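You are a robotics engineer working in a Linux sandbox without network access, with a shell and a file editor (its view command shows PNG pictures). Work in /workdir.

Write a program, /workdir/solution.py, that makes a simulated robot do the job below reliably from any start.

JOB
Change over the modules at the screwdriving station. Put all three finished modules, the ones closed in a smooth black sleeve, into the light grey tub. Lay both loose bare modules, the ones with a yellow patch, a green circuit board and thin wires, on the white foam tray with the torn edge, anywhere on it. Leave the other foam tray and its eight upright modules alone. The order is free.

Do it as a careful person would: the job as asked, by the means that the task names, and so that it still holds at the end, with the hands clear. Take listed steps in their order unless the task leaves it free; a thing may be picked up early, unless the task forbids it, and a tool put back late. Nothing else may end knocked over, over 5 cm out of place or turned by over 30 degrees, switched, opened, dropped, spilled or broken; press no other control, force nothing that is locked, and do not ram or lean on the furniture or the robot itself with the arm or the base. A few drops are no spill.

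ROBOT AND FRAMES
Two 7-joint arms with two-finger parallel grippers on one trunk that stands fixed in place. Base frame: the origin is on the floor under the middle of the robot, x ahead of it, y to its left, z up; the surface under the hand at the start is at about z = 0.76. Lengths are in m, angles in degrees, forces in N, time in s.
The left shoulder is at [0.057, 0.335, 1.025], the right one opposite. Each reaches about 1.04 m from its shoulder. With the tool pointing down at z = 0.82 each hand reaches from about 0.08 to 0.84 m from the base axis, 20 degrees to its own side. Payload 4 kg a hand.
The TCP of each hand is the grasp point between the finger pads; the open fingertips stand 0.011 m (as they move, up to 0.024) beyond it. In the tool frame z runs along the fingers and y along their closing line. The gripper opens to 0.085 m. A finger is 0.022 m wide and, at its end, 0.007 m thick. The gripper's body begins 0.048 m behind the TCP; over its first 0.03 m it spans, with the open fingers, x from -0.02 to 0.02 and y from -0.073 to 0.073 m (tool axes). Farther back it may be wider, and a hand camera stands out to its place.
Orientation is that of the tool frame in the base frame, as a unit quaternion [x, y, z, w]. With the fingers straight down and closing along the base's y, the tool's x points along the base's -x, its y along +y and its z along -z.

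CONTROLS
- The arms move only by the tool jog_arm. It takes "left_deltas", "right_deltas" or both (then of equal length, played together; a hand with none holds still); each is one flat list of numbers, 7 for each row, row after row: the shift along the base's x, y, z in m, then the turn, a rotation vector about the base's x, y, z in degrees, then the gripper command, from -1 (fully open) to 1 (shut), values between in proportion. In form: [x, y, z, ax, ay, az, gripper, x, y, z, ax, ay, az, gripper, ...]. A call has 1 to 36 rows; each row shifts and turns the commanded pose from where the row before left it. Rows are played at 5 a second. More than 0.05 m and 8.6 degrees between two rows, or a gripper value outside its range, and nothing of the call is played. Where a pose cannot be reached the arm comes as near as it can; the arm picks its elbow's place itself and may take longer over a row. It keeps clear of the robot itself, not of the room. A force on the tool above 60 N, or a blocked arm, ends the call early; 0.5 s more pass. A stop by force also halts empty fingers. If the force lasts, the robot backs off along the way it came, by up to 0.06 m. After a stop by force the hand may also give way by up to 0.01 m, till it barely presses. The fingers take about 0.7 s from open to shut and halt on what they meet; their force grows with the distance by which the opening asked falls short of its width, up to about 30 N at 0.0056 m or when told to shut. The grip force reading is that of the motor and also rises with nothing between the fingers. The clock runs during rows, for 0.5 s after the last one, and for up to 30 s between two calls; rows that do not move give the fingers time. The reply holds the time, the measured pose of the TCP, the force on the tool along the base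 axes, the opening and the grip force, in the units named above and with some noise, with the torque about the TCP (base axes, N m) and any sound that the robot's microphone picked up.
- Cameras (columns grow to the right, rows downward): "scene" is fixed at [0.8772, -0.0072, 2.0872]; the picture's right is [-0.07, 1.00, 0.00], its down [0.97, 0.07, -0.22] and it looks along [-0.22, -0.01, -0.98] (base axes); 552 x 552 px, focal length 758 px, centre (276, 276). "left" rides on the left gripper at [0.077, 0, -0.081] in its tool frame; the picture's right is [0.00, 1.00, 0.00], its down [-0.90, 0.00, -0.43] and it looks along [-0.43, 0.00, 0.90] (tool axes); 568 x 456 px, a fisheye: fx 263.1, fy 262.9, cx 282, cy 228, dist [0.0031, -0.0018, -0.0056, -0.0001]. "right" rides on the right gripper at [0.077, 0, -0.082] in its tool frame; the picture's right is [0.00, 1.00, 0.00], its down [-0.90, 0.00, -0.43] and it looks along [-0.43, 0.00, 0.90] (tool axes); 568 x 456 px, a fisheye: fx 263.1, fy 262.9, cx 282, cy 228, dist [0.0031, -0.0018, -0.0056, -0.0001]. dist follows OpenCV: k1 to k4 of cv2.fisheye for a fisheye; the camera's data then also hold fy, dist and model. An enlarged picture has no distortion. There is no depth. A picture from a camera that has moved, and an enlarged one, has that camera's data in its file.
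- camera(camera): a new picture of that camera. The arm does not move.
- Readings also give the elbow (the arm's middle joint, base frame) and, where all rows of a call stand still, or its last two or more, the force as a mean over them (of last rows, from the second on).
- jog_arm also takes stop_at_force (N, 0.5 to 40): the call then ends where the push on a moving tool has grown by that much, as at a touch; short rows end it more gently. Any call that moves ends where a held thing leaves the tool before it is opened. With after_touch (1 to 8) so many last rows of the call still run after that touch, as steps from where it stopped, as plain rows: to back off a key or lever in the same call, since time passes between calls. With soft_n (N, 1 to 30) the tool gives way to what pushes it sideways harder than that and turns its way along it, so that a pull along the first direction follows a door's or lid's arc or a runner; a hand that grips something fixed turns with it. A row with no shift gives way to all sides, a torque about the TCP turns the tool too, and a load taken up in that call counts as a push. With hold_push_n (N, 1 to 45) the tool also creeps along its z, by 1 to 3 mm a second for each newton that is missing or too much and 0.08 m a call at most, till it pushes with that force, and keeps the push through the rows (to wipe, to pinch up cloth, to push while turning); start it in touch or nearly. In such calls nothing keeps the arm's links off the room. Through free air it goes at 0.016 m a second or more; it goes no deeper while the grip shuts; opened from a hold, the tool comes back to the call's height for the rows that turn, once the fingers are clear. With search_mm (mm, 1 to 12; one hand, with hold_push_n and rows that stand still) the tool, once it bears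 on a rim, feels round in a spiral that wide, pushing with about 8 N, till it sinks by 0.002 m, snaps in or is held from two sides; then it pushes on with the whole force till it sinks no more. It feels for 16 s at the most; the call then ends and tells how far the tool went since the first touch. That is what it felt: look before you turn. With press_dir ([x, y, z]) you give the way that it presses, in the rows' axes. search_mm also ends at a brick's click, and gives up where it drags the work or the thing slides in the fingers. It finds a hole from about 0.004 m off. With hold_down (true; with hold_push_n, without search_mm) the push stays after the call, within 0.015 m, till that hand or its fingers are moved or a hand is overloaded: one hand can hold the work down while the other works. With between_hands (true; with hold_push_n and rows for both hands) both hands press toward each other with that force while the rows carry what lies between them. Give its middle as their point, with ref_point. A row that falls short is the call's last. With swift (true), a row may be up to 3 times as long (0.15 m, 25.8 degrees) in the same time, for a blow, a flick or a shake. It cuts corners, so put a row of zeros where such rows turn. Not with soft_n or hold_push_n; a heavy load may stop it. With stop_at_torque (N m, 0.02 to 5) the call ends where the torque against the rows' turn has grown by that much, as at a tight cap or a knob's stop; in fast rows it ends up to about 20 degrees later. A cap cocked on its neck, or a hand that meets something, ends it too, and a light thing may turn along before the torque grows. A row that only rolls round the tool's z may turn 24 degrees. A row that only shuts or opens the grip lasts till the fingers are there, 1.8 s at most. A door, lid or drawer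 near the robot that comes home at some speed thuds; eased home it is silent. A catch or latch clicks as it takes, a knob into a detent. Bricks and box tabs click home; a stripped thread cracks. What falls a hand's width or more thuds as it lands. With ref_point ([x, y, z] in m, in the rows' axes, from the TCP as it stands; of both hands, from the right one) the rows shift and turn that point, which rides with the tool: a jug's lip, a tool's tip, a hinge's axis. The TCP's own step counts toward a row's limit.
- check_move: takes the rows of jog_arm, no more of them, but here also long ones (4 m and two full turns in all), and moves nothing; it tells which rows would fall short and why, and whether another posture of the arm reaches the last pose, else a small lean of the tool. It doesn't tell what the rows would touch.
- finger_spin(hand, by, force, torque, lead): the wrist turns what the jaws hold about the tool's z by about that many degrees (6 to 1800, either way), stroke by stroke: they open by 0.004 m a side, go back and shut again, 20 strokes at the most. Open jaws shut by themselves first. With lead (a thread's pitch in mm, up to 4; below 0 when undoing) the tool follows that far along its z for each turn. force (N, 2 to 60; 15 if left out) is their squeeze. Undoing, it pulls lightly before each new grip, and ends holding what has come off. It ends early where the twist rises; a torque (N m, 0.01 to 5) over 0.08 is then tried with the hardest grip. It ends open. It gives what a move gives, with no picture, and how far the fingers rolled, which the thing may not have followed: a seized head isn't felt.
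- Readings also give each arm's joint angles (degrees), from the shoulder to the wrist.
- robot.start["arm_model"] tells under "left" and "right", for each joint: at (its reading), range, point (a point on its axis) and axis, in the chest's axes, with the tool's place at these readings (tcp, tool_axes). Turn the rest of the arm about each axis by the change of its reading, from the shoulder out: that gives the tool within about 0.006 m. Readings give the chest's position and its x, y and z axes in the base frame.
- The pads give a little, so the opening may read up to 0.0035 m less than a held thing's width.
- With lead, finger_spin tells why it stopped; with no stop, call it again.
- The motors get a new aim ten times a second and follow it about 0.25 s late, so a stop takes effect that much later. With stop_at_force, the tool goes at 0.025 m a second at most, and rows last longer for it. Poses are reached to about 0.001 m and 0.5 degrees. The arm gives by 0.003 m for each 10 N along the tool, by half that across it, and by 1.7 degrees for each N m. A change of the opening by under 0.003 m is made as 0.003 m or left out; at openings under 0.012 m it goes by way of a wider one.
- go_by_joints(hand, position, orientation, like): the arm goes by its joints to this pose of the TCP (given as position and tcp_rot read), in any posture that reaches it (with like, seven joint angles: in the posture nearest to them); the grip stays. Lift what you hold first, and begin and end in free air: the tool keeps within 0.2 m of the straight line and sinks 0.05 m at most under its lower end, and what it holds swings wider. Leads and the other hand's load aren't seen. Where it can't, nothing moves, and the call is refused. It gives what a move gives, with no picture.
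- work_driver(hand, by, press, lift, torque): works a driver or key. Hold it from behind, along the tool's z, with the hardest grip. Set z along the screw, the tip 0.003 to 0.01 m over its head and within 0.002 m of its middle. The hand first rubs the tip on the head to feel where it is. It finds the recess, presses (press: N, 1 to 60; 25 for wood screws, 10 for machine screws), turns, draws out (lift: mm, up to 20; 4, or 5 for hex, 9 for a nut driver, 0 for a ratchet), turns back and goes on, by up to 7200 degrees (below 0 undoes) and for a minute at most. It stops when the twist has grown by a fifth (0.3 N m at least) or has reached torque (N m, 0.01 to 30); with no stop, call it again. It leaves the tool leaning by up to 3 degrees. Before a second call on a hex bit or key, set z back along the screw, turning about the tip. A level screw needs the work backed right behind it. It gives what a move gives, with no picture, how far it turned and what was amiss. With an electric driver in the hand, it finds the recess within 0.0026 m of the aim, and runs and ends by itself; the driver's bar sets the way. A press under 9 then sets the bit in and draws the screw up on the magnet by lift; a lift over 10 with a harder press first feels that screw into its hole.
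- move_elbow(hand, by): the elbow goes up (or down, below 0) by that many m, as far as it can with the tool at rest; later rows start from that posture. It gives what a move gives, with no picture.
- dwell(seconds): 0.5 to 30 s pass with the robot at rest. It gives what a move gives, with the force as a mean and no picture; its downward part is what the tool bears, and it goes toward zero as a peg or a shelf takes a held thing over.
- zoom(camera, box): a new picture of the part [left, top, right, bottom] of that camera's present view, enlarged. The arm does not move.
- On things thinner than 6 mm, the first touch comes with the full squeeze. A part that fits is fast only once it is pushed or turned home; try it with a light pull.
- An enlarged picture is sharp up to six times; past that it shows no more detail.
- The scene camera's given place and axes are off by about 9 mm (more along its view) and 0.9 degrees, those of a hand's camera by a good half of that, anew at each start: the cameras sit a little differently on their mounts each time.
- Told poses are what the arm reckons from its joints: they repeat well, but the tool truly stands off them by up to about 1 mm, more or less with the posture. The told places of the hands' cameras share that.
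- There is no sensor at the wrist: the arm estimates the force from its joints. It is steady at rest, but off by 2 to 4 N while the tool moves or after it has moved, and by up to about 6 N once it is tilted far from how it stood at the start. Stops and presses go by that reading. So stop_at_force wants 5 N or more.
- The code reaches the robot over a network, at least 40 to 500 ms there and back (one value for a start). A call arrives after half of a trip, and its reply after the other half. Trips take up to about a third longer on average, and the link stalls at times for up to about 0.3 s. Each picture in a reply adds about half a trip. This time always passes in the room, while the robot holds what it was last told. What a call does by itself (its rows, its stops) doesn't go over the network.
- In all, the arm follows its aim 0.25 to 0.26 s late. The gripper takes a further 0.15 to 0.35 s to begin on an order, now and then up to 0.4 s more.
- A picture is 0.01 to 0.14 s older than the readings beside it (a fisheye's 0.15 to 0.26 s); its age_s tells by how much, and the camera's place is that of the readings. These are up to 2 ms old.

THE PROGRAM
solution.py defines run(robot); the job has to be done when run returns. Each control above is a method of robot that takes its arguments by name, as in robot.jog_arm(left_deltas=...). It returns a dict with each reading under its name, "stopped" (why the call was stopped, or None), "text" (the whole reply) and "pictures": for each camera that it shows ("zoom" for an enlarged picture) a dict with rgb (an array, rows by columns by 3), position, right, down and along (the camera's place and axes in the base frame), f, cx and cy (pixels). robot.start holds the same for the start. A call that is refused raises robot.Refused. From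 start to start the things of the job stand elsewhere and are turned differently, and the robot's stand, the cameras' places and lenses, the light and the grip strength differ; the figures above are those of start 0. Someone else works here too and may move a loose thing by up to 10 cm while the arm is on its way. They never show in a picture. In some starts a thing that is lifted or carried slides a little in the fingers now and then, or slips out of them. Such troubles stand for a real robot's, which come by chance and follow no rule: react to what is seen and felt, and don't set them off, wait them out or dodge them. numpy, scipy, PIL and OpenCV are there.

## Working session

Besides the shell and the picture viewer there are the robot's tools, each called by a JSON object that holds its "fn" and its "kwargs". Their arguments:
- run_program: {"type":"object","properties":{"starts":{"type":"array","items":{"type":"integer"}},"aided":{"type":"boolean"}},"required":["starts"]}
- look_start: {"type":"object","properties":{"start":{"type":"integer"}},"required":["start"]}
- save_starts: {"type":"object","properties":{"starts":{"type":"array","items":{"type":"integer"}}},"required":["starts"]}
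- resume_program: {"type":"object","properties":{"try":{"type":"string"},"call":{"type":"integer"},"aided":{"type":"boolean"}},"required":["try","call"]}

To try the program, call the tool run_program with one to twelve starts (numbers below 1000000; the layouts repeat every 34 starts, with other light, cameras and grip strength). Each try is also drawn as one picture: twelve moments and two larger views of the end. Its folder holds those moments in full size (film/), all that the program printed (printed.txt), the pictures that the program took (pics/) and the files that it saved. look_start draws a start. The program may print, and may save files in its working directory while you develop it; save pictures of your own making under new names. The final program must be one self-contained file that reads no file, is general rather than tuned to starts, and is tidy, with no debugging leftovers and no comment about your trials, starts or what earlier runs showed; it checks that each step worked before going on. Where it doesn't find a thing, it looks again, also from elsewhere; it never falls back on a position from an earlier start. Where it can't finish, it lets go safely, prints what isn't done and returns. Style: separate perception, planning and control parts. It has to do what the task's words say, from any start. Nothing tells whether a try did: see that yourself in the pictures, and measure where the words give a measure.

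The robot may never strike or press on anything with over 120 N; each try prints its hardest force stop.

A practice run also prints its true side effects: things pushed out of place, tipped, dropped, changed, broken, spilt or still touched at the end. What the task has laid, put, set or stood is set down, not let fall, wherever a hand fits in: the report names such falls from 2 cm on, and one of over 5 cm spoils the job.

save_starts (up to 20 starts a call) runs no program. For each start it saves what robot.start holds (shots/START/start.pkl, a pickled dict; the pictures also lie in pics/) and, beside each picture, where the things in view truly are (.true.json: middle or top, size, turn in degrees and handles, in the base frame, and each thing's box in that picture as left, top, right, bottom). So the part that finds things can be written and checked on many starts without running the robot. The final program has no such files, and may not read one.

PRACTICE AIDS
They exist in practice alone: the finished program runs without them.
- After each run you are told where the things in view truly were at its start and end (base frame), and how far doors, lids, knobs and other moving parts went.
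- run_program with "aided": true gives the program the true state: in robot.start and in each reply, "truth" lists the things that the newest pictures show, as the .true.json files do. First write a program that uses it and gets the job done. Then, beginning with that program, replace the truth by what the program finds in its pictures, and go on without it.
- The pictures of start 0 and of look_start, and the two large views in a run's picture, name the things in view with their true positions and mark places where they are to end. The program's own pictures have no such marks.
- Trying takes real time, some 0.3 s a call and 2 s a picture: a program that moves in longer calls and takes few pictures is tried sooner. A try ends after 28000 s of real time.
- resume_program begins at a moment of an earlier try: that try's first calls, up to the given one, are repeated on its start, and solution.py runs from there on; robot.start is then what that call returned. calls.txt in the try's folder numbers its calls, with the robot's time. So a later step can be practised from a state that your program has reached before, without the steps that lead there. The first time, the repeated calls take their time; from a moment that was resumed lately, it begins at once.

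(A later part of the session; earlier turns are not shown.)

```bash
cd /workdir && cat dev/p4_control.py dev/p5_job.py
```

```text
# ----------------------------------------------------------------------------------------------
# Control
# ----------------------------------------------------------------------------------------------

# Parked hands are out of the scene camera's way. They lean inward, which keeps the shoulder's axes from lining up.
PARKED = {"left": HandPose(np.array([0.3, 0.36, 0.95]), 0, -30),
          "right": HandPose(np.array([0.3, -0.36, 0.95]), 0, -30)}
# Joint angles of an arm that has room to move in every direction.
EASY_POSTURE = (0, 30, 0, 90, 0, 55, 0)
TRAVEL_Z = BENCH_Z + 0.15
ROWS_PER_CALL = 36
TOUCH_FORCE, DEPTH_TOLERANCE = 5.0, 0.0025


class Arms:
    """Moves the hands along straight lines and works the grippers."""

    def __init__(self, robot):
        self.robot, self.readings = robot, robot.start
        self.grip = dict.fromkeys(HANDS, -1.0)

    def frame(self, hand):
        return np.array(self.readings[hand + "_position"]), Rotation.from_quat(self.readings[hand + "_tcp_rot"])

    def pose(self, hand):
        xyz, rotation = self.frame(hand)
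        _, closing, along = rotation.as_matrix().T
        heading = np.degrees(np.arctan2(closing[0], -closing[1]))
        return HandPose(xyz, heading, np.degrees(np.arctan2(turn(along[:2], -heading)[0], -along[2])))

    def height(self, hand):
        return self.readings[hand + "_position"][2]

    def opening(self, hand):
        return self.readings[hand + "_grip_width"]

    def rows(self, hand, poses, step, start=None):
        """Rows through the poses, easing in and out of each leg."""
        (xyz, rotation), here, rows = self.frame(hand), start or self.pose(hand), []
        for there in poses:
            angle = np.hypot(there.heading - here.heading, there.lean - here.lean)
            count = int(1.5 * max(np.linalg.norm(there.xyz - here.xyz) / step, angle / 8)) + 1
            for k in range(1, count + 1):
                pose = here.part_way(there, (k / count) ** 2 * (3 - 2 * k / count))
                swing = (pose.rotation * rotation.inv()).as_rotvec(degrees=True)
                rows.append([*(pose.xyz - xyz), *swing, self.grip[hand]])
                xyz, rotation = pose.xyz, pose.rotation
            here = there
        return rows

    def play(self, hand, rows, **options):
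        """Plays rows; False if the robot stopped them early."""
        for first in range(0, len(rows), ROWS_PER_CALL):
            deltas = [float(value) for row in rows[first:first + ROWS_PER_CALL] for value in row]
            self.readings = self.robot.jog_arm(**{hand + "_deltas": deltas}, **options)
            if self.readings["stopped"]:
                return False
        return True

    def is_at(self, hand, pose, tolerance):
        xyz, rotation = self.frame(hand)
        angle = np.degrees((pose.rotation * rotation.inv()).magnitude())
        return np.linalg.norm(xyz - pose.xyz) < tolerance and angle < 600 * tolerance

    def move(self, hand, *poses, step=0.045):
        """Goes through the poses and comes to rest; True if the last one was reached."""
        rest = [[0] * 6 + [self.grip[hand]]]
        return self.play(hand, self.rows(hand, poses, step) + rest) and self.is_at(hand, poses[-1], 0.005)

    def travel(self, hand, pose):
        """Takes an empty hand to a pose, above everything on the bench."""
        here = self.pose(hand)
        level = max(TRAVEL_Z, pose.xyz[2])
        over = replace(pose, xyz=np.array([*pose.xyz[:2], level]))
        way = [here.shifted(ahead=-0.03, up=TRAVEL_Z - here.xyz[2])] if here.xyz[2] < TRAVEL_Z - 0.01 else []
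        over = over.shifted(ahead=-0.03) if level > pose.xyz[2] else over
        if self.move(hand, *way, over, pose):
            return True
        return self.regroup(hand, over) and self.move(hand, pose)

    def regroup(self, hand, pose):
        """Goes to a pose by way of an easy posture, high over the bench, where the joints hinder straight moves."""
        self.move(hand, self.pose(hand).shifted(ahead=-0.05, up=0.08))
        high = pose.shifted(ahead=-0.03, up=max(1.0 - pose.xyz[2], 0))
        try:
            self.readings = self.robot.go_by_joints(hand=hand, position=high.xyz.tolist(), like=list(EASY_POSTURE),
                                                    orientation=high.rotation.as_quat().tolist())
            LOG('REGROUP', hand, self.readings[hand + "_joint angles"])
        except self.robot.Refused:
            return False
        return self.move(hand, pose)

    def align(self, hand, pose):
        """Takes out what error is left after a move."""
        for _ in range(2):
            if not self.is_at(hand, pose, 0.0006):
                self.move(hand, pose)

    def lower(self, hand, z, creep=0.0):
        """Sinks straight down to height z, the last `creep` slowly, until it touches; returns the height reached.

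        The force reading can mislead, so an early touch counts only when a further try gets no lower.
        """
        before, level = np.inf, self.height(hand)
        while level > z + max(creep, DEPTH_TOLERANCE) and before - level > 0.002:
            steps = []
            for length, step in ((level - z - creep, 0.005), (creep, 0.001)):
                count = int(np.ceil(length / step))
                steps += [length / max(count, 1)] * count
            self.play(hand, [[0, 0, -step, 0, 0, 0, self.grip[hand]] for step in steps], stop_at_force=TOUCH_FORCE)
            before, level = level, self.height(hand)
        return level

    def rise(self, hand, z):
        here = self.pose(hand)
        self.move(hand, here.shifted(up=z - here.xyz[2]), step=0.012)

    def set_opening(self, hand, opening, now=True):
        """Asks for an opening; unless `now`, the fingers follow during the next move."""
        self.grip[hand] = float(np.clip(1 - 2 * opening / MAX_OPENING, -1, 1))
        if now:
            self.play(hand, [[0] * 6 + [self.grip[hand]]] * 2)

    def unfold(self):
        """Parks both hands, turned the way that unwinds their wrists until the cameras are outward."""
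        for hand in HANDS:
            model, here, parked = self.robot.start["arm_model"][hand], self.pose(hand), PARKED[hand]
            unwinding = -model["at"][6] * np.sign(model["axis"][6][2])
            start = replace(here, heading=parked.heading - unwinding - wrap(parked.heading - here.heading - unwinding))
            self.play(hand, self.rows(hand, [parked], 0.045, start))
            if not self.is_at(hand, parked, 0.01):
                self.regroup(hand, parked)

    def park(self, hand):
        if not self.is_at(hand, PARKED[hand], 0.02):
            self.travel(hand, PARKED[hand])
        if np.abs(np.subtract(self.readings[hand + "_joint angles"], EASY_POSTURE)).max() > 100:
            self.regroup(hand, PARKED[hand])


class Handling:
    """Takes, carries, pushes and sets down modules, and checks each of these steps by feel."""

    def __init__(self, arms):
        self.arms = arms

    def holding(self, hand):
        return self.arms.grip[hand] > 0.9 and self.arms.opening(hand) > 0.012

    def hover(self, move):
        """Brings the open hand over a move's module, so that its camera sees it; True if it got there."""
        hand, arms = move.hold.hand, self.arms
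        over = move.pick.shifted(ahead=-0.012, up=CARRY_Z - move.module.z)
        arms.set_opening(hand, max(move.opening, 0.06), now=False)
        near = np.linalg.norm(arms.pose(hand).xyz - over.xyz) < 0.12
        return arms.move(hand, over) if near else arms.travel(hand, over)

    def pick(self, move):
        """Grips the module and lifts it to carrying height; False if the fingers did not close on it as planned."""
        hand, arms = move.hold.hand, self.arms
        over, gripped = move.pick.shifted(up=CARRY_Z - move.module.z), False
        arms.set_opening(hand, move.opening, now=False)
        if not arms.move(hand, over):
            return False
        arms.align(hand, over)
        if arms.lower(hand, move.pick.xyz[2]) < move.pick.xyz[2] + DEPTH_TOLERANCE:
            arms.set_opening(hand, 0.0)
            LOG('grip', arms.opening(hand), move.hold.width)
            gripped = abs(arms.opening(hand) - move.hold.width) < (0.022 if move.goal == "righting" else 0.003)
            if not gripped:
                arms.set_opening(hand, move.opening)
        LOG(*([] if gripped else ['PICK FAILED', arms.height(hand) - move.pick.xyz[2]]))
        arms.move(hand, over, step=0.015)
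        return gripped

    def carry(self, hold, pose):
        """Takes the held module, low over the bench, to above a pose; False if it did not get there."""
        over = replace(pose, xyz=np.array([*pose.xyz[:2], CARRY_Z - hold.offset[2]]))
        return self.holding(hold.hand) and self.arms.move(hold.hand, over, step=0.03) and self.holding(hold.hand)

    def set_down(self, hold, spot, leeway):
        """Lowers the module until it touches and lets go, unless it touches more than `leeway` too early."""
        hand, arms, pose = hold.hand, self.arms, hold.hand_pose(spot)
        over = pose.shifted(up=CARRY_Z - spot.z)
        if not self.carry(hold, pose):
            return False
        arms.align(hand, over)
        touched = arms.lower(hand, pose.xyz[2] - 0.004, creep=0.009)
        LOG('touch', touched - pose.xyz[2], arms.readings['stopped'] is not None)
        down = self.holding(hand) and touched - pose.xyz[2] < leeway
        if down:
            arms.set_opening(hand, max(arms.opening(hand), hold.width) + RELEASE_PLAY)
        arms.rise(hand, over.xyz[2])
        return down

    def push(self, hand, start, end):
        """Brings the shut fingers down at one pose and strokes them slowly to another."""
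        arms, level = self.arms, self.arms.height(hand)
        arms.set_opening(hand, 0.0, now=False)
        if arms.move(hand, start.shifted(up=level - start.xyz[2]), step=0.01):
            if arms.lower(hand, start.xyz[2]) < start.xyz[2] + DEPTH_TOLERANCE:
                arms.move(hand, end, end.toward(start, 0.003), step=0.004)
            arms.rise(hand, level)

    def tip(self, move):
        """Takes a module without a closer look and sets it down tilted; True if it got there."""
        carried = self.hover(move) and self.pick(move) and self.carry(move.hold, move.hold.hand_pose(move.spot))
        self.let_go()
        return carried

    def turn_over(self, hand, module):
        """Rolls a face-down bare module onto its cap and on to its back."""
        hold, tilted = turning_holds(hand)
        quarter_turn = Move(module, tilted, hold.hand_pose(module), RIGHTING_OPENING, "righting", module, 0.0)
        if self.tip(quarter_turn):
            self.tip(quarter_turn)

    def let_go(self):
        """Sets down whatever a hand still holds, where it is."""
        for hand in filter(self.holding, HANDS):
            level = self.arms.height(hand)
            self.arms.lower(hand, BENCH_Z + 0.01)
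            self.arms.set_opening(hand, self.arms.opening(hand) + RELEASE_PLAY)
            self.arms.rise(hand, level)


# ----------------------------------------------------------------------------------------------
# The job
# ----------------------------------------------------------------------------------------------

MAX_MOVES = 24
# Where a hand hovers to look over the bench, and how far ahead of it the square that it looks at lies.
LOOKOUTS = ((0.62, 0.0), (0.62, 0.14), (0.62, -0.14), (0.40, 0.17), (0.40, -0.17))
LOOKOUT_Z, LOOKOUT_LEAN, LOOKOUT_AHEAD = BENCH_Z + 0.2, 30, 0.13


class Job:
    """Looks, plans one move, carries it out and looks again, until every module is where it belongs."""

    def __init__(self, robot):
        self.arms, self.planner = Arms(robot), Planner(robot.start)
        self.eyes, self.handling = Eyes(robot, self.arms), Handling(self.arms)
        self.world = World()

    def go_to_lookout(self, hand, xy):
        self.arms.set_opening(hand, MAX_OPENING, now=False)
        return self.arms.travel(hand, HandPose(np.array([*xy, LOOKOUT_Z]), 0, LOOKOUT_LEAN))

    def calibrate(self):
        """Finds out how the cameras truly sit."""
        for hand in HANDS:
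            if any(self.go_to_lookout(hand, xy) and self.eyes.calibrate_hand(hand) for xy in LOOKOUTS[:3]):
                self.world = find_station(self.eyes.hand_view(hand), self.world, WORK_CENTRE, WORK_HALF)
                LOG('station', self.world.tub, self.world.tray)
            self.arms.park(hand)
        self.eyes.calibrate_scene(self.world)

    def survey(self):
        for hand in HANDS:
            self.arms.park(hand)
        self.world = self.eyes.survey(self.world)
        LOG('survey', self.world.modules, self.world.tub, self.world.tray)

    def sees_everything(self):
        return self.world.tub and self.world.tray and not self.world.unseen_kinds()

    def search(self):
        """Looks over the bench with the hands' cameras for what the scene camera does not show."""
        for xy in LOOKOUTS:
            if self.sees_everything():
                break
            hand = "right" if xy[1] > 0 else "left"
            if self.go_to_lookout(hand, xy):
                self.world = self.eyes.look_around(hand, self.world, np.add(xy, (LOOKOUT_AHEAD, 0)))
                LOG('search', self.world.modules, self.world.tub, self.world.tray)
            self.arms.park(hand)

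    def approach(self, move):
        """Hovers over the module and plans afresh from what the hand's camera shows; None if it is not there."""
        hand = move.hold.hand
        for _ in range(4):
            if not self.handling.hover(move):
                return None
            self.world, _ = self.eyes.look(hand, self.world.without(move.module), move.module.xy)
            there = [module for module in self.world.of_kind(move.module.kind)
                     if module.likeness > SURE_LIKENESS and np.linalg.norm(module.xy - move.module.xy) < 0.03]
            needless_turn = move.goal == "turning" and not any(module.face_down for module in there)
            fresh = self.planner.plan(there, "tray" if needless_turn else move.goal, self.world, [hand])
            if fresh is None or (np.linalg.norm(fresh.pick.xyz - move.pick.xyz) < 0.015
                                 and abs(wrap(fresh.pick.heading - move.pick.heading)) < 20):
                return fresh
            move = fresh
        return None

    def place(self, move):
        """Lays the held module at the move's goal or, failing that, on the bench, after a close look at the spot."""
        hold, hand = move.hold, move.hold.hand
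        self.world = self.world.without(move.module)
        for goal, leeway in ((move.goal, 0.009), (move.goal, 0.012), ("bench", 0.015), ("bench", np.inf)):
            spot, _ = self.planner.best_spot(hold, goal, self.world)
            if spot is not None and self.handling.carry(hold, hold.hand_pose(spot).shifted(ahead=-0.06)):
                pose = self.arms.pose(hand)
                self.world, seen = self.eyes.look(hand, self.world, spot.xy, held=hold.module_at(pose))
                hold = hold if seen is None else hold.as_seen(seen, pose)
                spot, _ = self.planner.best_spot(hold, goal, self.world)
                LOG('spot', goal, spot, _, 'slid', hold.offset[0] - move.hold.offset[0])
                if spot is not None and self.handling.set_down(hold, spot, leeway):
                    self.follow_up(goal, hold, spot)
                    return
            if not self.handling.holding(hand):
                print(f"The {hold.kind} module slipped out of the {hand} hand; looking for it.")
                return

    def follow_up(self, goal, hold, spot):
        """What is left to do once a module has been set down at its spot."""
        if goal == "layout" and hold.width == MODULE_WIDTH and len(free_tub_places(self.world)) == len(TUB_LAYOUT):
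            self.handling.push(hold.hand, *wall_push(hold, spot, self.world.tub))
        elif goal == "turning":
            self.handling.turn_over(hold.hand, spot)
        else:
            self.world.modules.append(spot)

    def carry_out(self, move):
        """Takes the move's module and sets it down again, or notes that it could not be taken."""
        if move.goal == "righting":
            tried, taken = move, self.handling.tip(move)
        else:
            tried = self.approach(move)
            taken = tried is not None and self.handling.pick(tried)
            if taken:
                self.place(tried)
            self.handling.let_go()
        if not taken:
            self.eyes.doubt(move.module)
            self.planner.failed_picks += [tried.pick] if tried else []

    def next_move(self):
        """The next move, after a search if need be; None when nothing is left that can be done."""
        move = self.planner.next_move(self.world)
        if move is None and not self.sees_everything():
            self.search()
            move = self.planner.next_move(self.world)
        return move

    def work(self):
        self.arms.unfold()
        self.calibrate()
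        self.survey()
        self.search()
        for _ in range(MAX_MOVES):
            move = self.next_move()
            if move is None:
                break
            LOG('move', move.module, move.hold.hand, 'lean', move.hold.lean, 'heading', round(move.pick.heading), move.goal, round(move.cost, 1), 't', self.arms.readings['time_s'])
            before = self.world.at_home()
            self.carry_out(move)
            self.survey()
            self.planner.take_note(move, progress=bool(self.world.at_home() - before))

    def report(self):
        homes = {"sleeved": "in the tub", "bare": "on the tray"}
        missing = [f"{count} {kind} module(s) not seen {homes[kind]}"
                   for kind, count in (Counter(WANTED) - self.world.at_home()).items()]
        print("Not done: " + "; ".join(missing) if missing else "Done: three modules in the tub, two on the tray.")


def run(robot):
    job = Job(robot)
    try:
        job.work()
    except robot.Refused as refusal:
        print(f"The robot refused a call: {refusal}")
        job.handling.let_go()
    job.report()
```

```bash
cd /workdir && cat dev/p2a_match.py
```

```text
# ----------------------------------------------------------------------------------------------
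# Perception: things are drawn as the camera would see them, and the drawing is compared with the picture
# ----------------------------------------------------------------------------------------------

WHITE, GREY, DARK, BLACK = ((shade,) * 3 for shade in (220, 140, 72, 42))
GREEN, YELLOW, RED, OLIVE = (55, 115, 80), (235, 230, 160), (170, 70, 55), (45, 75, 40)
# Rows: brightness, greenness and warmth, from logarithmic R, G and B.
OPPONENTS = np.float32([[1 / 3, 1 / 3, 1 / 3], [-1.0, 2.0, -1.0], [0.7, 0.0, -0.7]])


def rounded(half_a, half_b, radius):
    """Points on a rounded rectangle about the origin."""
    angles = np.radians([90 * quarter + 22.5 * k for quarter in range(4) for k in range(5)])
    signs = np.repeat([(1, 1), (-1, 1), (-1, -1), (1, -1)], 5, axis=0)
    return signs * (half_a - radius, half_b - radius) + radius * np.stack([np.cos(angles), np.sin(angles)], axis=1)


def block(x, y, z):
    return np.array(list(product(x, y, z)), float)


def barrel(x, half_width, half_height):
    """A length of module: an oval section along x."""
    return np.array([(end, y, 8.8 + z) for end in x for y, z in rounded(half_width, half_height, half_height)])


def plate(outline, z, middle=(0, 0)):
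    return np.array([(*point, z) for point in rounded(*outline) + middle])


def wire(points):
    thickness = block(*[(-0.6, 0.6)] * 3)
    return [np.vstack([thickness + start, thickness + end]) for start, end in zip(points, points[1:])]


def cap(face):
    return [(0, WHITE, barrel((face, face + 3.6), 17.7, 8.8)), (0, BLACK, barrel((face + 3.6, face + 6.2), 17.4, 8.6))]


# Convex parts as (layer, colour, corners in mm). Later layers cover earlier ones, nearer parts farther ones.
PARTS = {
    "sleeved": [*cap(-19.4),
                (-1, RED, block((-11.5, -7.5), (16, 18.9), (7, 11))),
                (-1, WHITE, block((19, 27), (8.1, 8.9), (8.4, 9.2))),
                (0, BLACK, barrel((-13.2, 19.4), 17.0, 8.3)),
                (1, DARK, block((-13.2, 19.4), (-12, 12), (16.5, 17.1))),
                (2, GREY, block((-12, 19.4), (-0.1, 0.1), (17.1,)))],
    "bare": [*cap(-10.5),
             *[(-1, RED, piece) for piece in wire([(35, -16, 9), (44, -12, 9), (49, -4, 9), (49, 3, 9), (43, 12, 9)])],
             (-1, OLIVE, block((-4, 41), (-17.3, -15.9), (2, 15))),
             (0, BLACK, block((-4.2, 8), (-15.5, 15.5), (1.5, 15.5))),
             (0, BLACK, block((8, 11), (12.5, 16), (3, 14))),
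             (0, BLACK, block((8, 11), (-15.5, -12.5), (3, 14))),
             (1, YELLOW, block((-0.3, 6.3), (-12, 11.5), (16,))),
             (1, WHITE, block((15.5, 22.5), (-15.8, -13.3), (9, 13)))],
    "tub": [(0, GREY, np.vstack([plate((61, 44.5, 21), 0), plate((63.7, 47.3, 23), 35)])),
            (1, WHITE, plate((63.7, 47.3, 23), 35)),
            (2, GREY, plate((59, 42.7, 18.5), 35))],
    "tray": [(0, WHITE, block((-60, 67.5), (-60, 69), (0, 14))),
             *[(0, WHITE, block((-69, -60), y, (0, 14))) for y in ((57, 69), (10, 21), (-39, -27))],
             *[(1, (175,) * 3, plate((9.5, half, 9.4), 14, (-45 + 23.7 * column, y)))
               for column in range(5) for y, half in ((39.5, 19), (-8.5, 19), (-49, 11.5))]],
}
PARTS["face down"] = [(layer, colour, corners * (1, -1, 1)) for layer, colour, corners in PARTS["bare"]
                      if colour != YELLOW]
# Height above a thing's underside at which the picture is flattened to look for it.
LEVELS = {"sleeved": 0.012, "bare": 0.014, "tub": TUB_HEIGHT, "tray": TRAY_HEIGHT}


def opponents(colours):
    return cv2.GaussianBlur(np.log(colours + np.float32(20)) @ OPPONENTS.T, (0, 0), 0.9)


def edges(colours):
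    """Gradients of the opponent colours along both axes, levelled so that all clear edges count alike."""
    shades = opponents(colours)
    gradient = np.dstack([cv2.Sobel(shades, -1, *order, scale=1 / 8) for order in ((1, 0), (0, 1))])
    return gradient / np.sqrt((gradient ** 2).sum(axis=2, keepdims=True) + np.float32(0.07 ** 2))


def paint(shapes, low, size, cell, ground):
    """Convex shapes (colour, points) drawn in their order on a grid of cells that begins at `low`."""
    canvas = np.full((3 * size[0], 3 * size[1], 3), ground, np.uint8)
    for colour, points in shapes:
        pixels = np.int32(np.round(16 * (3 * (points - low) / cell + 1)))[:, ::-1]
        cv2.fillConvexPoly(canvas, cv2.convexHull(np.ascontiguousarray(pixels)), colour, cv2.LINE_8, 4)
    return np.float32(cv2.resize(canvas, (int(size[1]), int(size[0])), interpolation=cv2.INTER_AREA))


def ground_colour(z):
    """The colour around a thing whose underside is at height z."""
    if BENCH_Z + TUB_FLOOR / 2 < z < BENCH_Z + TRAY_HEIGHT + 0.005:
        return GREY if z < BENCH_Z + TRAY_HEIGHT / 2 else WHITE
    return GREEN


def peak_offset(values, index):
    """How far the true peak lies beside the best sample, in samples."""
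    if not 0 < index < len(values) - 1:
        return 0.0
    before, best, after = values[index - 1:index + 2]
    return 0.5 * (after - before) / max(2 * best - before - after, 1e-9)


class View:
    """A picture and its camera, whose given pose is corrected by a shift and a turn in its own axes."""

    def __init__(self, picture, correction):
        self.picture, self.rgb = picture, np.float32(picture["rgb"])
        self.position, self.axes = self.corrected(correction)
        rows, columns = np.indices(self.rgb.shape[:2])
        radius = np.hypot(columns - picture["cx"], rows - picture["cy"])
        self.clear = np.uint8(radius < (1.05 * picture["f"] if self.is_fisheye() else np.inf))

    def is_fisheye(self):
        return self.picture.get("model") == "fisheye"

    def corrected(self, correction):
        axes = np.array([self.picture[name] for name in ("right", "down", "along")])
        return self.picture["position"] + correction[:3] @ axes, Rotation.from_rotvec(correction[3:]).as_matrix() @ axes

    def project(self, points):
        picture = self.picture
        x, y, z = np.moveaxis((points - self.position) @ self.axes.T, -1, 0)
        scale = 1 / np.maximum(z, 1e-3)
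        if self.is_fisheye():
            radius = np.hypot(x, y) + 1e-9
            angle = np.arctan2(radius, z)
            scale = angle * np.polyval([*picture["dist"][::-1], 1], angle ** 2) / radius
        return np.stack([picture["cx"] + picture["f"] * x * scale,
                         picture["cy"] + picture.get("fy", picture["f"]) * y * scale], axis=-1)

    def hide(self, corners):
        """Leaves out of all comparisons what a convex solid covers."""
        cv2.fillConvexPoly(self.clear, cv2.convexHull(np.int32(self.project(corners))), 0)

    def brightness(self, points):
        pixels = np.moveaxis(self.project(points) - 0.5, -1, 0)
        return ndimage.map_coordinates(ndimage.gaussian_filter(self.rgb.mean(axis=2), 0.5), pixels[::-1], order=3)

    def flatten(self, low, size, cell, z):
        """The picture's colours on a level grid at height z, and which of its cells it shows."""
        x, y = np.meshgrid(*[low[k] + cell * (np.arange(2 * size[k]) - 0.5) / 2 for k in (0, 1)], indexing="ij")
        pixels = np.float32(self.project(np.dstack([x, y, np.full_like(x, z)])) - 0.5)
        colours = cv2.remap(self.rgb, pixels, None, cv2.INTER_LINEAR, borderMode=cv2.BORDER_REPLICATE)
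        shown = cv2.remap(self.clear, pixels[::2, ::2], None, cv2.INTER_NEAREST)
        return (cv2.resize(colours, None, fx=0.5, fy=0.5, interpolation=cv2.INTER_AREA),
                np.float32(cv2.erode(shown, np.ones((5, 5), np.uint8))))

    def shapes(self, thing):
        """The thing's parts as they appear on its level, in drawing order."""
        eye, level = 1000 * thing.to_own(self.position[:2])[0], thing.z + LEVELS[thing.kind]
        parts, shapes = PARTS["face down" if thing.face_down else thing.kind], []
        for _, colour, corners in sorted(parts, key=lambda part: (
                part[0], min(eye - part[2][:, 0].min(), part[2][:, 0].max() - eye))):
            rays = thing.solid(corners / 1000) - self.position
            shapes.append((colour, self.position[:2] + rays[:, :2] * (level - self.position[2]) / rays[:, 2:]))
        return shapes

    def edge_likeness(self, guess, reach, yaws, cell):
        """How well the thing's edges fit at each turn and each shift up to `reach`: an array (turns, x, y) up to 1."""
        steps = int(np.ceil(reach / cell))
        drawings = [self.shapes(replace(guess, yaw=yaw)) for yaw in yaws]
        spans = [np.vstack([points for _, points in shapes]) for shapes in drawings]
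        low = np.vstack(spans).min(axis=0) - 4 * cell
        firsts = [np.int32((span.min(axis=0) - low) / cell) - 3 for span in spans]
        counts = [np.int32(np.ptp(span, axis=0) / cell) + 9 for span in spans]
        size = np.max(np.add(firsts, counts), axis=0) + 2 * steps
        colours, shown = self.flatten(low - steps * cell, size, cell, guess.z + LEVELS[guess.kind])
        seen = edges(colours) * shown[..., None]
        layers = (seen[..., :3], seen[..., 3:], (seen ** 2).sum(axis=2), shown)
        scores = []
        for shapes, first, count in zip(drawings, firsts, counts):
            model = edges(paint(shapes, low + first * cell, count, cell, ground_colour(guess.z)))
            strength = (model ** 2).sum(axis=2)
            templates = (model[..., :3], model[..., 3:], np.float32(strength > 0.002), strength)
            window = tuple(slice(first[k], first[k] + count[k] + 2 * steps) for k in (0, 1))
            along, across, busy, visible = [cv2.matchTemplate(layer[window], template, cv2.TM_CCORR)
                                            for layer, template in zip(layers, templates)]
            visible = np.maximum(visible, 0.7 * strength.sum())
            scores.append((along + across) / np.sqrt(np.maximum(busy, visible) * visible))
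        return np.array(scores)

    def fit(self, guess, reach, turns, cell):
        """The best fitting thing near a guess; `turns` are the evenly spaced changes of its turn to try."""
        scores = self.edge_likeness(guess, reach, guess.yaw + np.asarray(turns), cell)
        k, i, j = np.unravel_index(np.argmax(scores), scores.shape)
        shift = np.array([i + peak_offset(scores[k, :, j], i), j + peak_offset(scores[k, i], j)]) - scores.shape[1] // 2
        yaw = guess.yaw + np.interp(k + peak_offset(scores.max(axis=(1, 2)), k), range(len(turns)), turns)
        return replace(guess, xy=guess.xy + cell * shift, yaw=wrap(yaw), likeness=float(scores[k, i, j]))

    def colour_likeness(self, thing):
        """How well the colours in and around the thing agree with the picture's, up to 1; None if it is hidden."""
        cell, shapes, ground = 0.001, self.shapes(thing), ground_colour(thing.z)
        span = np.vstack([points for _, points in shapes])
        low, size = span.min(axis=0) - 6 * cell, np.int32(np.ptp(span, axis=0) / cell) + 13
        drawing = paint(shapes, low, size, cell, ground)
        colours, shown = self.flatten(low, size, cell, thing.z + LEVELS[thing.kind])
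        body = (drawing != np.float32(ground)).any(axis=2)
        if shown[body].mean() < 0.7:
            return None
        area = ndimage.binary_dilation(body, iterations=3) & (shown > 0)
        seen, model = (shades[area] - shades[area].mean(axis=0) for shades in map(opponents, (colours, drawing)))
        return float(2 * (seen * model).sum() / (seen ** 2 + model ** 2).sum())
```

```bash
cd /workdir && cat dev/p2b_find.py; cat dev/devlog.py dev/t11.py dev/tplan.py
```

```text
# The least likeness of a first, rough match and of tub and tray.
ROUGH_LIKENESS, STATION_LIKENESS = 0.4, 0.51
# The least likeness of a module that is expected, newly found or about to be gripped.
FAINT_LIKENESS, FAIR_LIKENESS, SURE_LIKENESS = 0.14, 0.22, 0.28


def rough_matches(view, kind, world, centre, half):
    """Rough places and turns of what looks like the kind within a square, on each surface that is there."""
    cell, step = (0.0016, 10) if kind in WANTED else (0.003, 7.5)
    yaws = np.arange(0, 180 if kind == "tub" else 360, step)
    steps = np.arange(-np.ceil(half / cell), np.ceil(half / cell) + 1) * cell
    grid = centre + np.dstack(np.meshgrid(steps, steps, indexing="ij"))
    supports = world.support(grid)
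    for z in np.unique(supports):
        scores = view.edge_likeness(Thing(kind, centre, 0.0, z), half, yaws, cell)
        best = scores.max(axis=0) * (supports == z)
        for i, j in np.argwhere((best == ndimage.maximum_filter(best, 15)) & (best > ROUGH_LIKENESS)):
            yield Thing(kind, grid[i, j], yaws[scores[:, i, j].argmax()], z, best[i, j])


def settle(view, rough):
    """A thing's exact place. Sleeved modules and the tray are nearly square, so their four turns are compared."""
    cell, step = (0.0007, 2) if rough.kind in WANTED else (0.0011, 1)
    near = view.fit(rough, 7 * cell, step * np.arange(-4, 5, 2), 1.7 * cell)
    fits = [view.fit(replace(near, yaw=near.yaw + quarter), 7 * cell, (-step, 0, step), cell)
            for quarter in ((0, 90, 180, 270) if rough.kind in ("sleeved", "tray") else (0,))]
    return max(fits, key=lambda thing: thing.likeness)


def distinct(things, spacing):
    """The things by falling likeness, without those that lie too near a likelier one."""
    kept = []
    for thing in sorted(things, key=lambda thing: -thing.likeness):
        if all(np.linalg.norm(thing.xy - other.xy) > spacing for other in kept):
            kept.append(thing)
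    return kept


def find_station(view, world, centre, half):
    """The world with tub and tray where the view shows them within a square; unseen ones stay as they were."""
    found = [settle(view, rough) for kind in ("tub", "tray")
             for rough in distinct(rough_matches(view, kind, World(), centre, half), 0.05)[:2]]
    for thing in reversed(distinct(found, 0.09)):
        if thing.likeness > STATION_LIKENESS and np.abs(thing.xy - centre).max() < half - 0.01:
            world = replace(world, **{thing.kind: thing})
    if world.tray and not world.equipment:
        world = replace(world, equipment=[Thing(kind, world.tray.to_base(middle), world.tray.yaw + yaw)
                                          for kind, (middle, yaw, _, _) in EQUIPMENT.items()])
    return world


def find_modules(view, world, centre, half):
    """The modules within a square, sought in windows small enough for one angle of view.

    A faint match counts only where the world already has such a module.
    """
    count = int(np.ceil(half / (0.3 * (view.position[2] - BENCH_Z))))
    offsets = (np.arange(count) * 2 + 1 - count) * half / count
    guesses = [(module, FAINT_LIKENESS) for module in world.modules
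               if not module.askew and np.abs(module.xy - centre).max() < half]
    for kind in WANTED:
        rough = [module for offset in product(offsets, offsets)
                 for module in rough_matches(view, kind, world, centre + offset, half / count)]
        guesses += [(replace(module, face_down=face_down), FAIR_LIKENESS) for module in distinct(rough, 0.012)[:8]
                    for face_down in ((False, True) if kind == "bare" else (False,))]
    found = []
    for guess, least_likeness in guesses:
        module = settle(view, guess)
        module.likeness *= view.colour_likeness(module) or 0.0
        if module.likeness > least_likeness:
            found.append(module)
    LOG('found', found)
    return distinct(found, MODULE_SPACING)


def likeliest(modules, held_kind=None):
    """No more modules of each kind than there can be."""
    ranked = distinct(modules, MODULE_SPACING)
    return [module for kind, count in WANTED.items()
            for module in [module for module in ranked if module.kind == kind][:count - (kind == held_kind)]]


class Backdrop:
    """The work area as first seen, without modules. A module stands out against it however it lies."""
    CELL, LEVEL = 0.002, BENCH_Z + 0.02

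    def __init__(self, view, world):
        self.size = (int(2 * WORK_HALF / self.CELL),) * 2
        self.grid = WORK_CENTRE - WORK_HALF + self.CELL * np.dstack(np.indices(self.size))
        colours, _ = view.flatten(self.grid[0, 0], self.size, self.CELL, self.LEVEL)
        emptied = cv2.inpaint(np.uint8(colours), np.uint8(self.near(world.modules, 0.008)), 3, cv2.INPAINT_TELEA)
        self.shades = opponents(np.float32(emptied))

    def near(self, things, margin):
        points = np.dstack([self.grid, np.full(self.size, BENCH_Z)])
        return np.any([np.zeros(self.size, bool), *(thing.distance(points) < margin for thing in things)], axis=0)

    def lumps(self, view, world):
        """Middle and turn of each module-sized patch that is new, is not bench green and is no known thing."""
        colours, shown = view.flatten(self.grid[0, 0], self.size, self.CELL, self.LEVEL)
        shades = opponents(colours)
        change = shades - self.shades - np.median(shades - self.shades, axis=(0, 1))
        green, in_tub = np.median(shades[..., 1]), world.in_tub(self.grid, -0.005)
        darker, yellower = change[..., 0] < np.where(in_tub, -0.55, -0.25), change[..., 2] > 0.12
        paler = (change[..., 1] < -0.3 * green) & ~in_tub & ~self.near([world.tub, world.tray], 0.005)
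        patches = darker | yellower | paler
        patches &= (shades[..., 1] < 0.5 * green) & (shown > 0) & ~self.near(world.modules + world.equipment, 0.004)
        labels, count = ndimage.label(ndimage.binary_opening(ndimage.binary_closing(patches), np.ones((5, 5))))
        for points in sorted((self.grid[labels == k + 1] for k in range(count)), key=len, reverse=True):
            if 0.0003 < len(points) * self.CELL ** 2 < 0.004:
                shortest = np.linalg.eigh(np.cov(points.T))[1][:, 0]
                yield points.mean(axis=0), np.degrees(np.arctan2(shortest[1], shortest[0]))


def strip_outline(opening):
    """Points around the light strips on the fingers' sides, with their outward normals, in the tool frame."""
    inner, outer, root, tip = opening / 2 + 0.001, opening / 2 + 0.0062, -0.0266, 0.0075
    marks = []
    for side in (-1, 1):
        marks += [(side * y, z, side * normal, 0) for z in np.linspace(root + 0.0035, tip - 0.0035, 12)
                  for y, normal in ((inner, -1), (outer, 1))]
        marks += [(side * y, z, 0, normal) for y in np.linspace(inner + 0.0015, outer - 0.0015, 4)
                  for z, normal in ((root, -1.6), (tip, 1.6))]
    marks = np.array(marks)
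    return np.insert(marks[:, :2], 0, 0.011, axis=1), np.insert(marks[:, 2:], 0, 0.0, axis=1)


def find_hand_mount(picture, xyz, rotation):
    """A hand camera's correction (shift, turn) from the strips on its open fingers; None if they are not made out."""
    points, normals = strip_outline(MAX_OPENING)
    points, normals, facing = xyz + rotation.apply(points), rotation.apply(normals), rotation.apply((1, 0, 0))
    view = View(picture, np.zeros(6))
    shifts = block(range(-14, 15, 2), range(-14, 15, 2), range(-24, 25, 3)) / 1000
    inside, outside = view.brightness(np.array([points - 0.0015 * normals, points + 0.0015 * normals])[:, None]
                                      - (shifts @ view.axes)[:, None])
    contrast = np.tanh(4 * (inside - outside) / (inside + outside + 20)).mean(axis=1)
    mount = np.array([*shifts[contrast.argmax()], 0, 0, 0])

    def misses(mount, rays):
        position, axes = view.corrected(mount)
        rays = rays @ axes
        hits = position + rays * ((points[0] - position) @ facing / (rays @ facing))[:, None]
        return ((hits - points) * normals).sum(axis=1) / (normals ** 2).sum(axis=1)

    for reach in (0.0018, 0.0012, 0.0009, 0.0009):
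        view, offsets = View(picture, mount), np.linspace(-reach, reach, 19)
        falls = -np.diff(view.brightness(points[:, None] + offsets[:, None] * normals[:, None]), axis=1)
        weights = np.maximum(falls - 0.5 * falls.max(axis=1, keepdims=True), 1e-9)
        edge = weights @ (offsets[1:] + offsets[:-1]) / 2 / weights.sum(axis=1)
        rays = (points + edge[:, None] * normals - view.position) @ view.axes.T
        mount = least_squares(lambda mount: np.r_[misses(mount, rays) / 0.0001, mount / 0.007], mount,
                              loss="soft_l1", x_scale=0.001).x
    LOG('mount', np.round(mount[:3] * 1000, 1), np.round(np.degrees(mount[3:]), 2), contrast.max(), np.median(np.abs(misses(mount, rays))) * 1000)
    return mount if contrast.max() > 0.5 and np.median(np.abs(misses(mount, rays))) < 0.0002 else None


def find_scene_mount(picture, things):
    """The least correction (shift, turn) with which the scene camera sees the things at their known places."""
    mount, spread = np.zeros(6), np.array([0.007, 0.007, 0.025, 0.01, 0.01, 0.01])

    def pixels(things, mount):
        middles = np.array([(*thing.xy, thing.z + LEVELS[thing.kind]) for thing in things])
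        return View(picture, mount).project(middles).ravel()

    for reach, cell in ((0.08, 0.003), (0.01, 0.0015)):
        fits = [(thing, View(picture, mount).fit(thing, reach, (-2, 0, 2), cell)) for thing in things]
        fits = [(known, seen) for known, seen in fits if seen.likeness > ROUGH_LIKENESS]
        LOG('scene fits', fits)
        if fits:
            known, seen = zip(*fits)
            target = pixels(seen, mount)
            mount = least_squares(lambda mount: np.r_[pixels(known, mount) - target, mount / spread], mount).x
    return mount


class Eyes:
    """Takes pictures and turns them into a World. The scene camera surveys; a hand's camera measures closely."""

    def __init__(self, robot, arms):
        self.robot, self.arms = robot, arms
        self.corrections = {camera: np.zeros(6) for camera in (*HANDS, "scene")}
        self.backdrop, self.doubts = None, []

    def doubt(self, module):
        """Notes that a module could not be taken as it was seen."""
        self.doubts.append(module)

    def credible(self, module, world):
        """False on the equipment and at places where taking a module in this way has failed repeatedly."""
        failures = sum(np.linalg.norm(module.xy - other.xy) < 0.012 for other in self.doubts
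                       if other.kind == module.kind)
        clear = all(thing.distance(np.array([*module.xy, BENCH_Z])) > 0 for thing in world.equipment)
        return clear and failures < (5 if module.askew else 2)

    def scene_view(self, centre, half):
        """An enlarged scene picture of a square on the bench."""
        whole = View(self.robot.start["pictures"]["scene"], self.corrections["scene"])
        pixels = whole.project(block((-half, half), (-half, half), (0,)) + (*centre, BENCH_Z))
        box = np.clip([pixels.min(axis=0), pixels.max(axis=0)], 0, whole.clear.shape[::-1])
        picture = self.robot.zoom(camera="scene", box=[int(edge) for edge in box.ravel()])["pictures"]["zoom"]
        return View(picture, self.corrections["scene"])

    def hand_view(self, hand):
        view = View(self.robot.camera(camera=hand)["pictures"][hand], self.corrections[hand])
        xyz, rotation = self.arms.frame(hand)
        for box in gripper_boxes(self.arms.opening(hand))[2:]:
            view.hide(xyz + rotation.apply(block(*[(min(span) - 0.002, max(span) + 0.002) for span in box])))
        return view

    def calibrate_hand(self, hand):
        """Finds how a hand's camera truly sits; the fingers must be fully open, over the bench. True if it worked."""
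        mount = find_hand_mount(self.robot.camera(camera=hand)["pictures"][hand], *self.arms.frame(hand))
        if mount is not None:
            self.corrections[hand] = mount
        return mount is not None

    def calibrate_scene(self, world):
        """Finds how the scene camera truly sits, from tub and tray as a hand's camera saw them."""
        picture = self.scene_view(WORK_CENTRE, WORK_HALF).picture
        self.corrections["scene"] = find_scene_mount(picture, [thing for thing in (world.tub, world.tray) if thing])

    def survey(self, world):
        """All that the scene camera shows of the work area. Modules that it does not make out may show as lumps."""
        wide = self.scene_view(WORK_CENTRE, WORK_HALF)
        world, half = find_station(wide, world, WORK_CENTRE, WORK_HALF), WORK_HALF / 2
        found = [module for centre in WORK_CENTRE + block((-half, half), (-half, half), (0,))[:, :2]
                 for module in find_modules(self.scene_view(centre, half + 0.04), world, centre, half)]
        found += [module for module in world.modules if wide.colour_likeness(module) is None]
        world = replace(world, modules=likeliest([module for module in found if self.credible(module, world)]))
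        self.backdrop = self.backdrop or Backdrop(wide, world)
        if world.tub and world.tray:
            lumps = sorted(self.backdrop.lumps(wide, world), key=lambda lump: world.in_tub(lump[0]))
            LOG('lumps', [(xy.round(3).tolist(), round(yaw)) for xy, yaw in lumps])
            world.modules += [Thing(kind, xy, yaw, float(world.support(xy)), askew=True)
                              for kind, (xy, yaw) in zip(world.unseen_kinds(), lumps)]
        return replace(world, modules=[module for module in world.modules if self.credible(module, world)])

    def look_around(self, hand, world, centre):
        """The world with what more a hand's camera shows in a wide square."""
        view = self.hand_view(hand)
        world = find_station(view, world, centre, 0.27)
        found = [module for module in find_modules(view, world, centre, 0.2) if self.credible(module, world)]
        return replace(world, modules=likeliest(world.modules + found))

    def look(self, hand, world, centre, held=None):
        """The world as a hand's camera shows it in a small square, and the held module as seen (None if it is not)."""
        view, seen, half = self.hand_view(hand), None, 0.075
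        if held is not None:
            seen = view.fit(held, 0.014, (-4, 0, 4), 0.0007)
            LOG('held', seen)
            seen = seen if seen.likeness > 0.35 else None
            view.hide((seen or held).solid(block((-0.023, 0.023), (-0.02, 0.02), (0, MODULE_HEIGHT))))
        world = find_station(view, world, centre, half + 0.07)
        found = [module for module in find_modules(view, world, centre, half) if self.credible(module, world)]
        kept = [module for module in world.modules
                if (module.askew or np.abs(module.xy - centre).max() > half or view.colour_likeness(module) is None)
                and all(np.linalg.norm(module.xy - other.xy) > 0.02 for other in found)]
        flat = likeliest(found + [module for module in kept if not module.askew], held and held.kind)
        return replace(world, modules=flat + [module for module in kept if module.askew]), seen

# DEV
import pickle, time
_log = open('log.txt', 'w')
def LOG(*a): a and print(*[round(float(x), 4) if isinstance(x, (float, np.floating)) else x for x in a], file=_log, flush=True)
Thing.__repr__ = lambda s: f'{s.kind}({s.xy[0]:.4f},{s.xy[1]:.4f},{s.yaw:.1f},z{s.z:.3f},L{s.likeness:.2f})' + '*' * s.askew + '^' * s.face_down
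def from_truth(t):
    out=[]
    for x in (t['things'] if isinstance(t,dict) else t):
        n=x['name']
        if n in('finished module','sleeved module'): th=Thing('sleeved',np.array(x['centre'][:2])-turn((0.0038,0),x['yaw']),x['yaw'],x['foot_top_z'][0])
        elif n=='electronics module': th=Thing('bare',np.array(x['centre'][:2])+turn((0.0105-x['size'][0]/2,0),x['yaw']),x['yaw'],x['foot_top_z'][0])
        elif n=='pass tub': th=Thing('tub',np.array(x['centre'][:2]),x['yaw'])
        elif n=='torn foam tray' and 'top' in x: th=Thing('tray',np.array(x['top'][:2])-turn((0.0015,0.001),x['yaw']+90),x['yaw']+90)
        else: continue
        th.raw=x; th.likeness=x.get('tilt',0); out.append(th)
    return out
class Recorder:
    def __init__(s, robot): s.robot, s.n, s.last = robot, 0, robot.start
    def __getattr__(s, name):
        f = getattr(s.robot, name)
        if name not in ('camera', 'zoom', 'jog_arm', 'go_by_joints'): return f
        def call(**k):
            rep = f(**k)
            if name in ('camera', 'zoom'):
                pic = dict(list(rep['pictures'].values())[0]); pic['rgb'] = cv2.imencode('.png', pic['rgb'])[1]
                pickle.dump(dict(pic=pic, tag=name, args=k, truth=rep.get('truth'), rep={a: b for a, b in s.last.items() if a not in ('pictures', 'truth')}), open(f'rec_{s.n:03d}.pkl', 'wb'))
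                LOG(f'  [{s.n}]', k['camera'], *(['TRUTH', from_truth(rep['truth'])] if rep.get('truth') and (name == 'camera' or k['box'][2] - k['box'][0] > 0.45 * s.robot.start['pictures']['scene']['f']) else [])); s.n += 1
            else:
                s.last = rep
                if rep['stopped']: LOG('   stopped:', rep['stopped'], 't', rep['time_s'])
            return rep
        return call
_run = run
def run(robot):
    t = time.process_time(); _run(Recorder(robot)); print('cpu', round(time.process_time() - t))

import os
DROP = 0.0
_carry = Handling.carry
_rng = None
def carry(self, hold, pose):
    global _rng
    if _rng is None: _rng = np.random.default_rng(int(abs(self.arms.robot.start['left_position'][0]) * 1e5) + int(self.arms.robot.start['pictures']['scene']['rgb'].sum()) % 1000)
    hand, arms = hold.hand, self.arms
    over = replace(pose, xyz=np.array([*pose.xyz[:2], CARRY_Z - hold.offset[2]]))
    if _rng.random() < DROP and self.holding(hand) and hold.lean > 0:
        rows = arms.rows(hand, [over], 0.03) + [[0] * 6 + [1] for _ in range(3)]
        k = int(_rng.integers(max(len(rows) - 10, 0), len(rows) - 3))
        for row in rows[k:]: row[6] = 1 - 2 * (hold.width + 0.006) / MAX_OPENING
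        arms.play(hand, rows); arms.set_opening(hand, hold.width + 0.006); arms.rise(hand, over.xyz[2] + 0.03); arms.set_opening(hand, 0)
        LOG('DROPPED', hold.kind)
        return False
    return _carry(self, hold, pose)
Handling.carry = carry

FLIP = 0
_next = Job.next_move
def next_move(self):
    global FLIP, spots_for
    if FLIP:
        FLIP = 0
        move = self.planner.plan(self.world.of_kind('bare'), 'turning', self.world)
        LOG('FLIPPING', move and move.module)
        if move:
            self.carry_out(move); self.survey()
            keep = spots_for; yaw = int(self.world.tub.xy[0] * 1e6) % 6 * 30
            spots_for = lambda goal, world: [s for s in keep(goal, world) if s[1] == yaw]
            move = self.planner.plan([m for m in self.world.modules if m.face_down], 'bench', self.world)
            if move: self.carry_out(move); self.survey()
            spots_for = keep
    return _next(self)
Job.next_move = next_move
exec(open('/workdir/dev/base.py').read())
rng=np.random.default_rng(int(sys.argv[1])); kind=sys.argv[2]; out=[]
while len(out)<int(sys.argv[3]):
    s=int(rng.integers(20)); w=world_of(s); P=Planner(start_of(s))
    for _ in range(500):
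        xy=w.tray.to_base((rng.uniform(-0.13,0.05),rng.uniform(-0.04,0.28))); yaw=w.tray.yaw+(rng.normal(-87,20) if kind=='sleeved' and rng.random()<.7 else rng.uniform(0,360))
        m=Thing(kind,xy,wrap(yaw)); pts=m.solid(module_points(kind))
        g=min(w.tub.distance(pts).min(),w.tray.distance(pts).min()+0.003)
        if 0<g<0.008 and not w.in_tub(xy,-0.005) and not w.on_tray(xy): break
    w.modules=[m]; seq=[]
    for _ in range(3):
        t=time.time(); mv=P.next_move(w)
        seq.append('NONE' if mv is None else f'{mv.goal} {mv.cost:.1f}'+(f' z{mv.pick.xyz[2]:.3f}' if mv.goal=='righting' else ''))
        if mv is None or mv.goal not in('nudge','bench'): break
        w.modules=[mv.spot]
    out.append(seq); print(s,np.round(w.tray.to_own(xy)*1000).astype(int).tolist(),round(wrap(yaw-w.tray.yaw)),'>'.join(seq),end=' | ',flush=True)
print(Counter(tuple(x.split()[0] for x in q) for q in out))
exec(open('/workdir/dev/base.py').read())
for s in map(int,sys.argv[1:]):
    st=start_of(s); P=Planner(st); T=from_truth(json.load(open(f'/workdir/shots/{s}/pics/000_scene.true.json')))
    w=World([t for t in T if t.kind=='tub'][0],[t for t in T if t.kind=='tray'][0],[t for t in T if t.kind in WANTED])
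    w.equipment=[Thing(k,w.tray.to_base(m),w.tray.yaw+y) for k,(m,y,_,_) in EQUIPMENT.items()]
    o=[]
    for i in range(9):
        t=time.time(); m=P.next_move(w)
        if m is None: break
        g=[min(e.distance(placed(hand_points(p.lean,op),[(*p.xyz,p.heading)])).min() for e in w.equipment) for p,op in ((m.pick,m.opening),(m.hold.hand_pose(m.spot),m.hold.width))]
        o.append(f"{m.module.kind[0]}:{m.hold.hand[0]} l{m.hold.lean} h{m.pick.heading:.0f} w{m.hold.width*1e3:.0f}/{m.opening*1e3:.0f} {m.goal[:3]} c{m.cost:.1f} g{g[0]*1e3:.0f},{g[1]*1e3:.0f} {time.time()-t:.0f}s")
        sp=m.spot
        if m.goal=='layout' and len(free_tub_places(w))==3 and m.hold.width==MODULE_WIDTH:
            own=w.tub.to_own(sp.xy); sp=replace(sp,xy=w.tub.to_base((np.sign(own[0])*0.0385,own[1])))
        w=replace(w,modules=w.without(m.module).modules+[sp])
    print(s,sum(map(w.is_home,w.modules)),' | '.join(o),flush=True)
```

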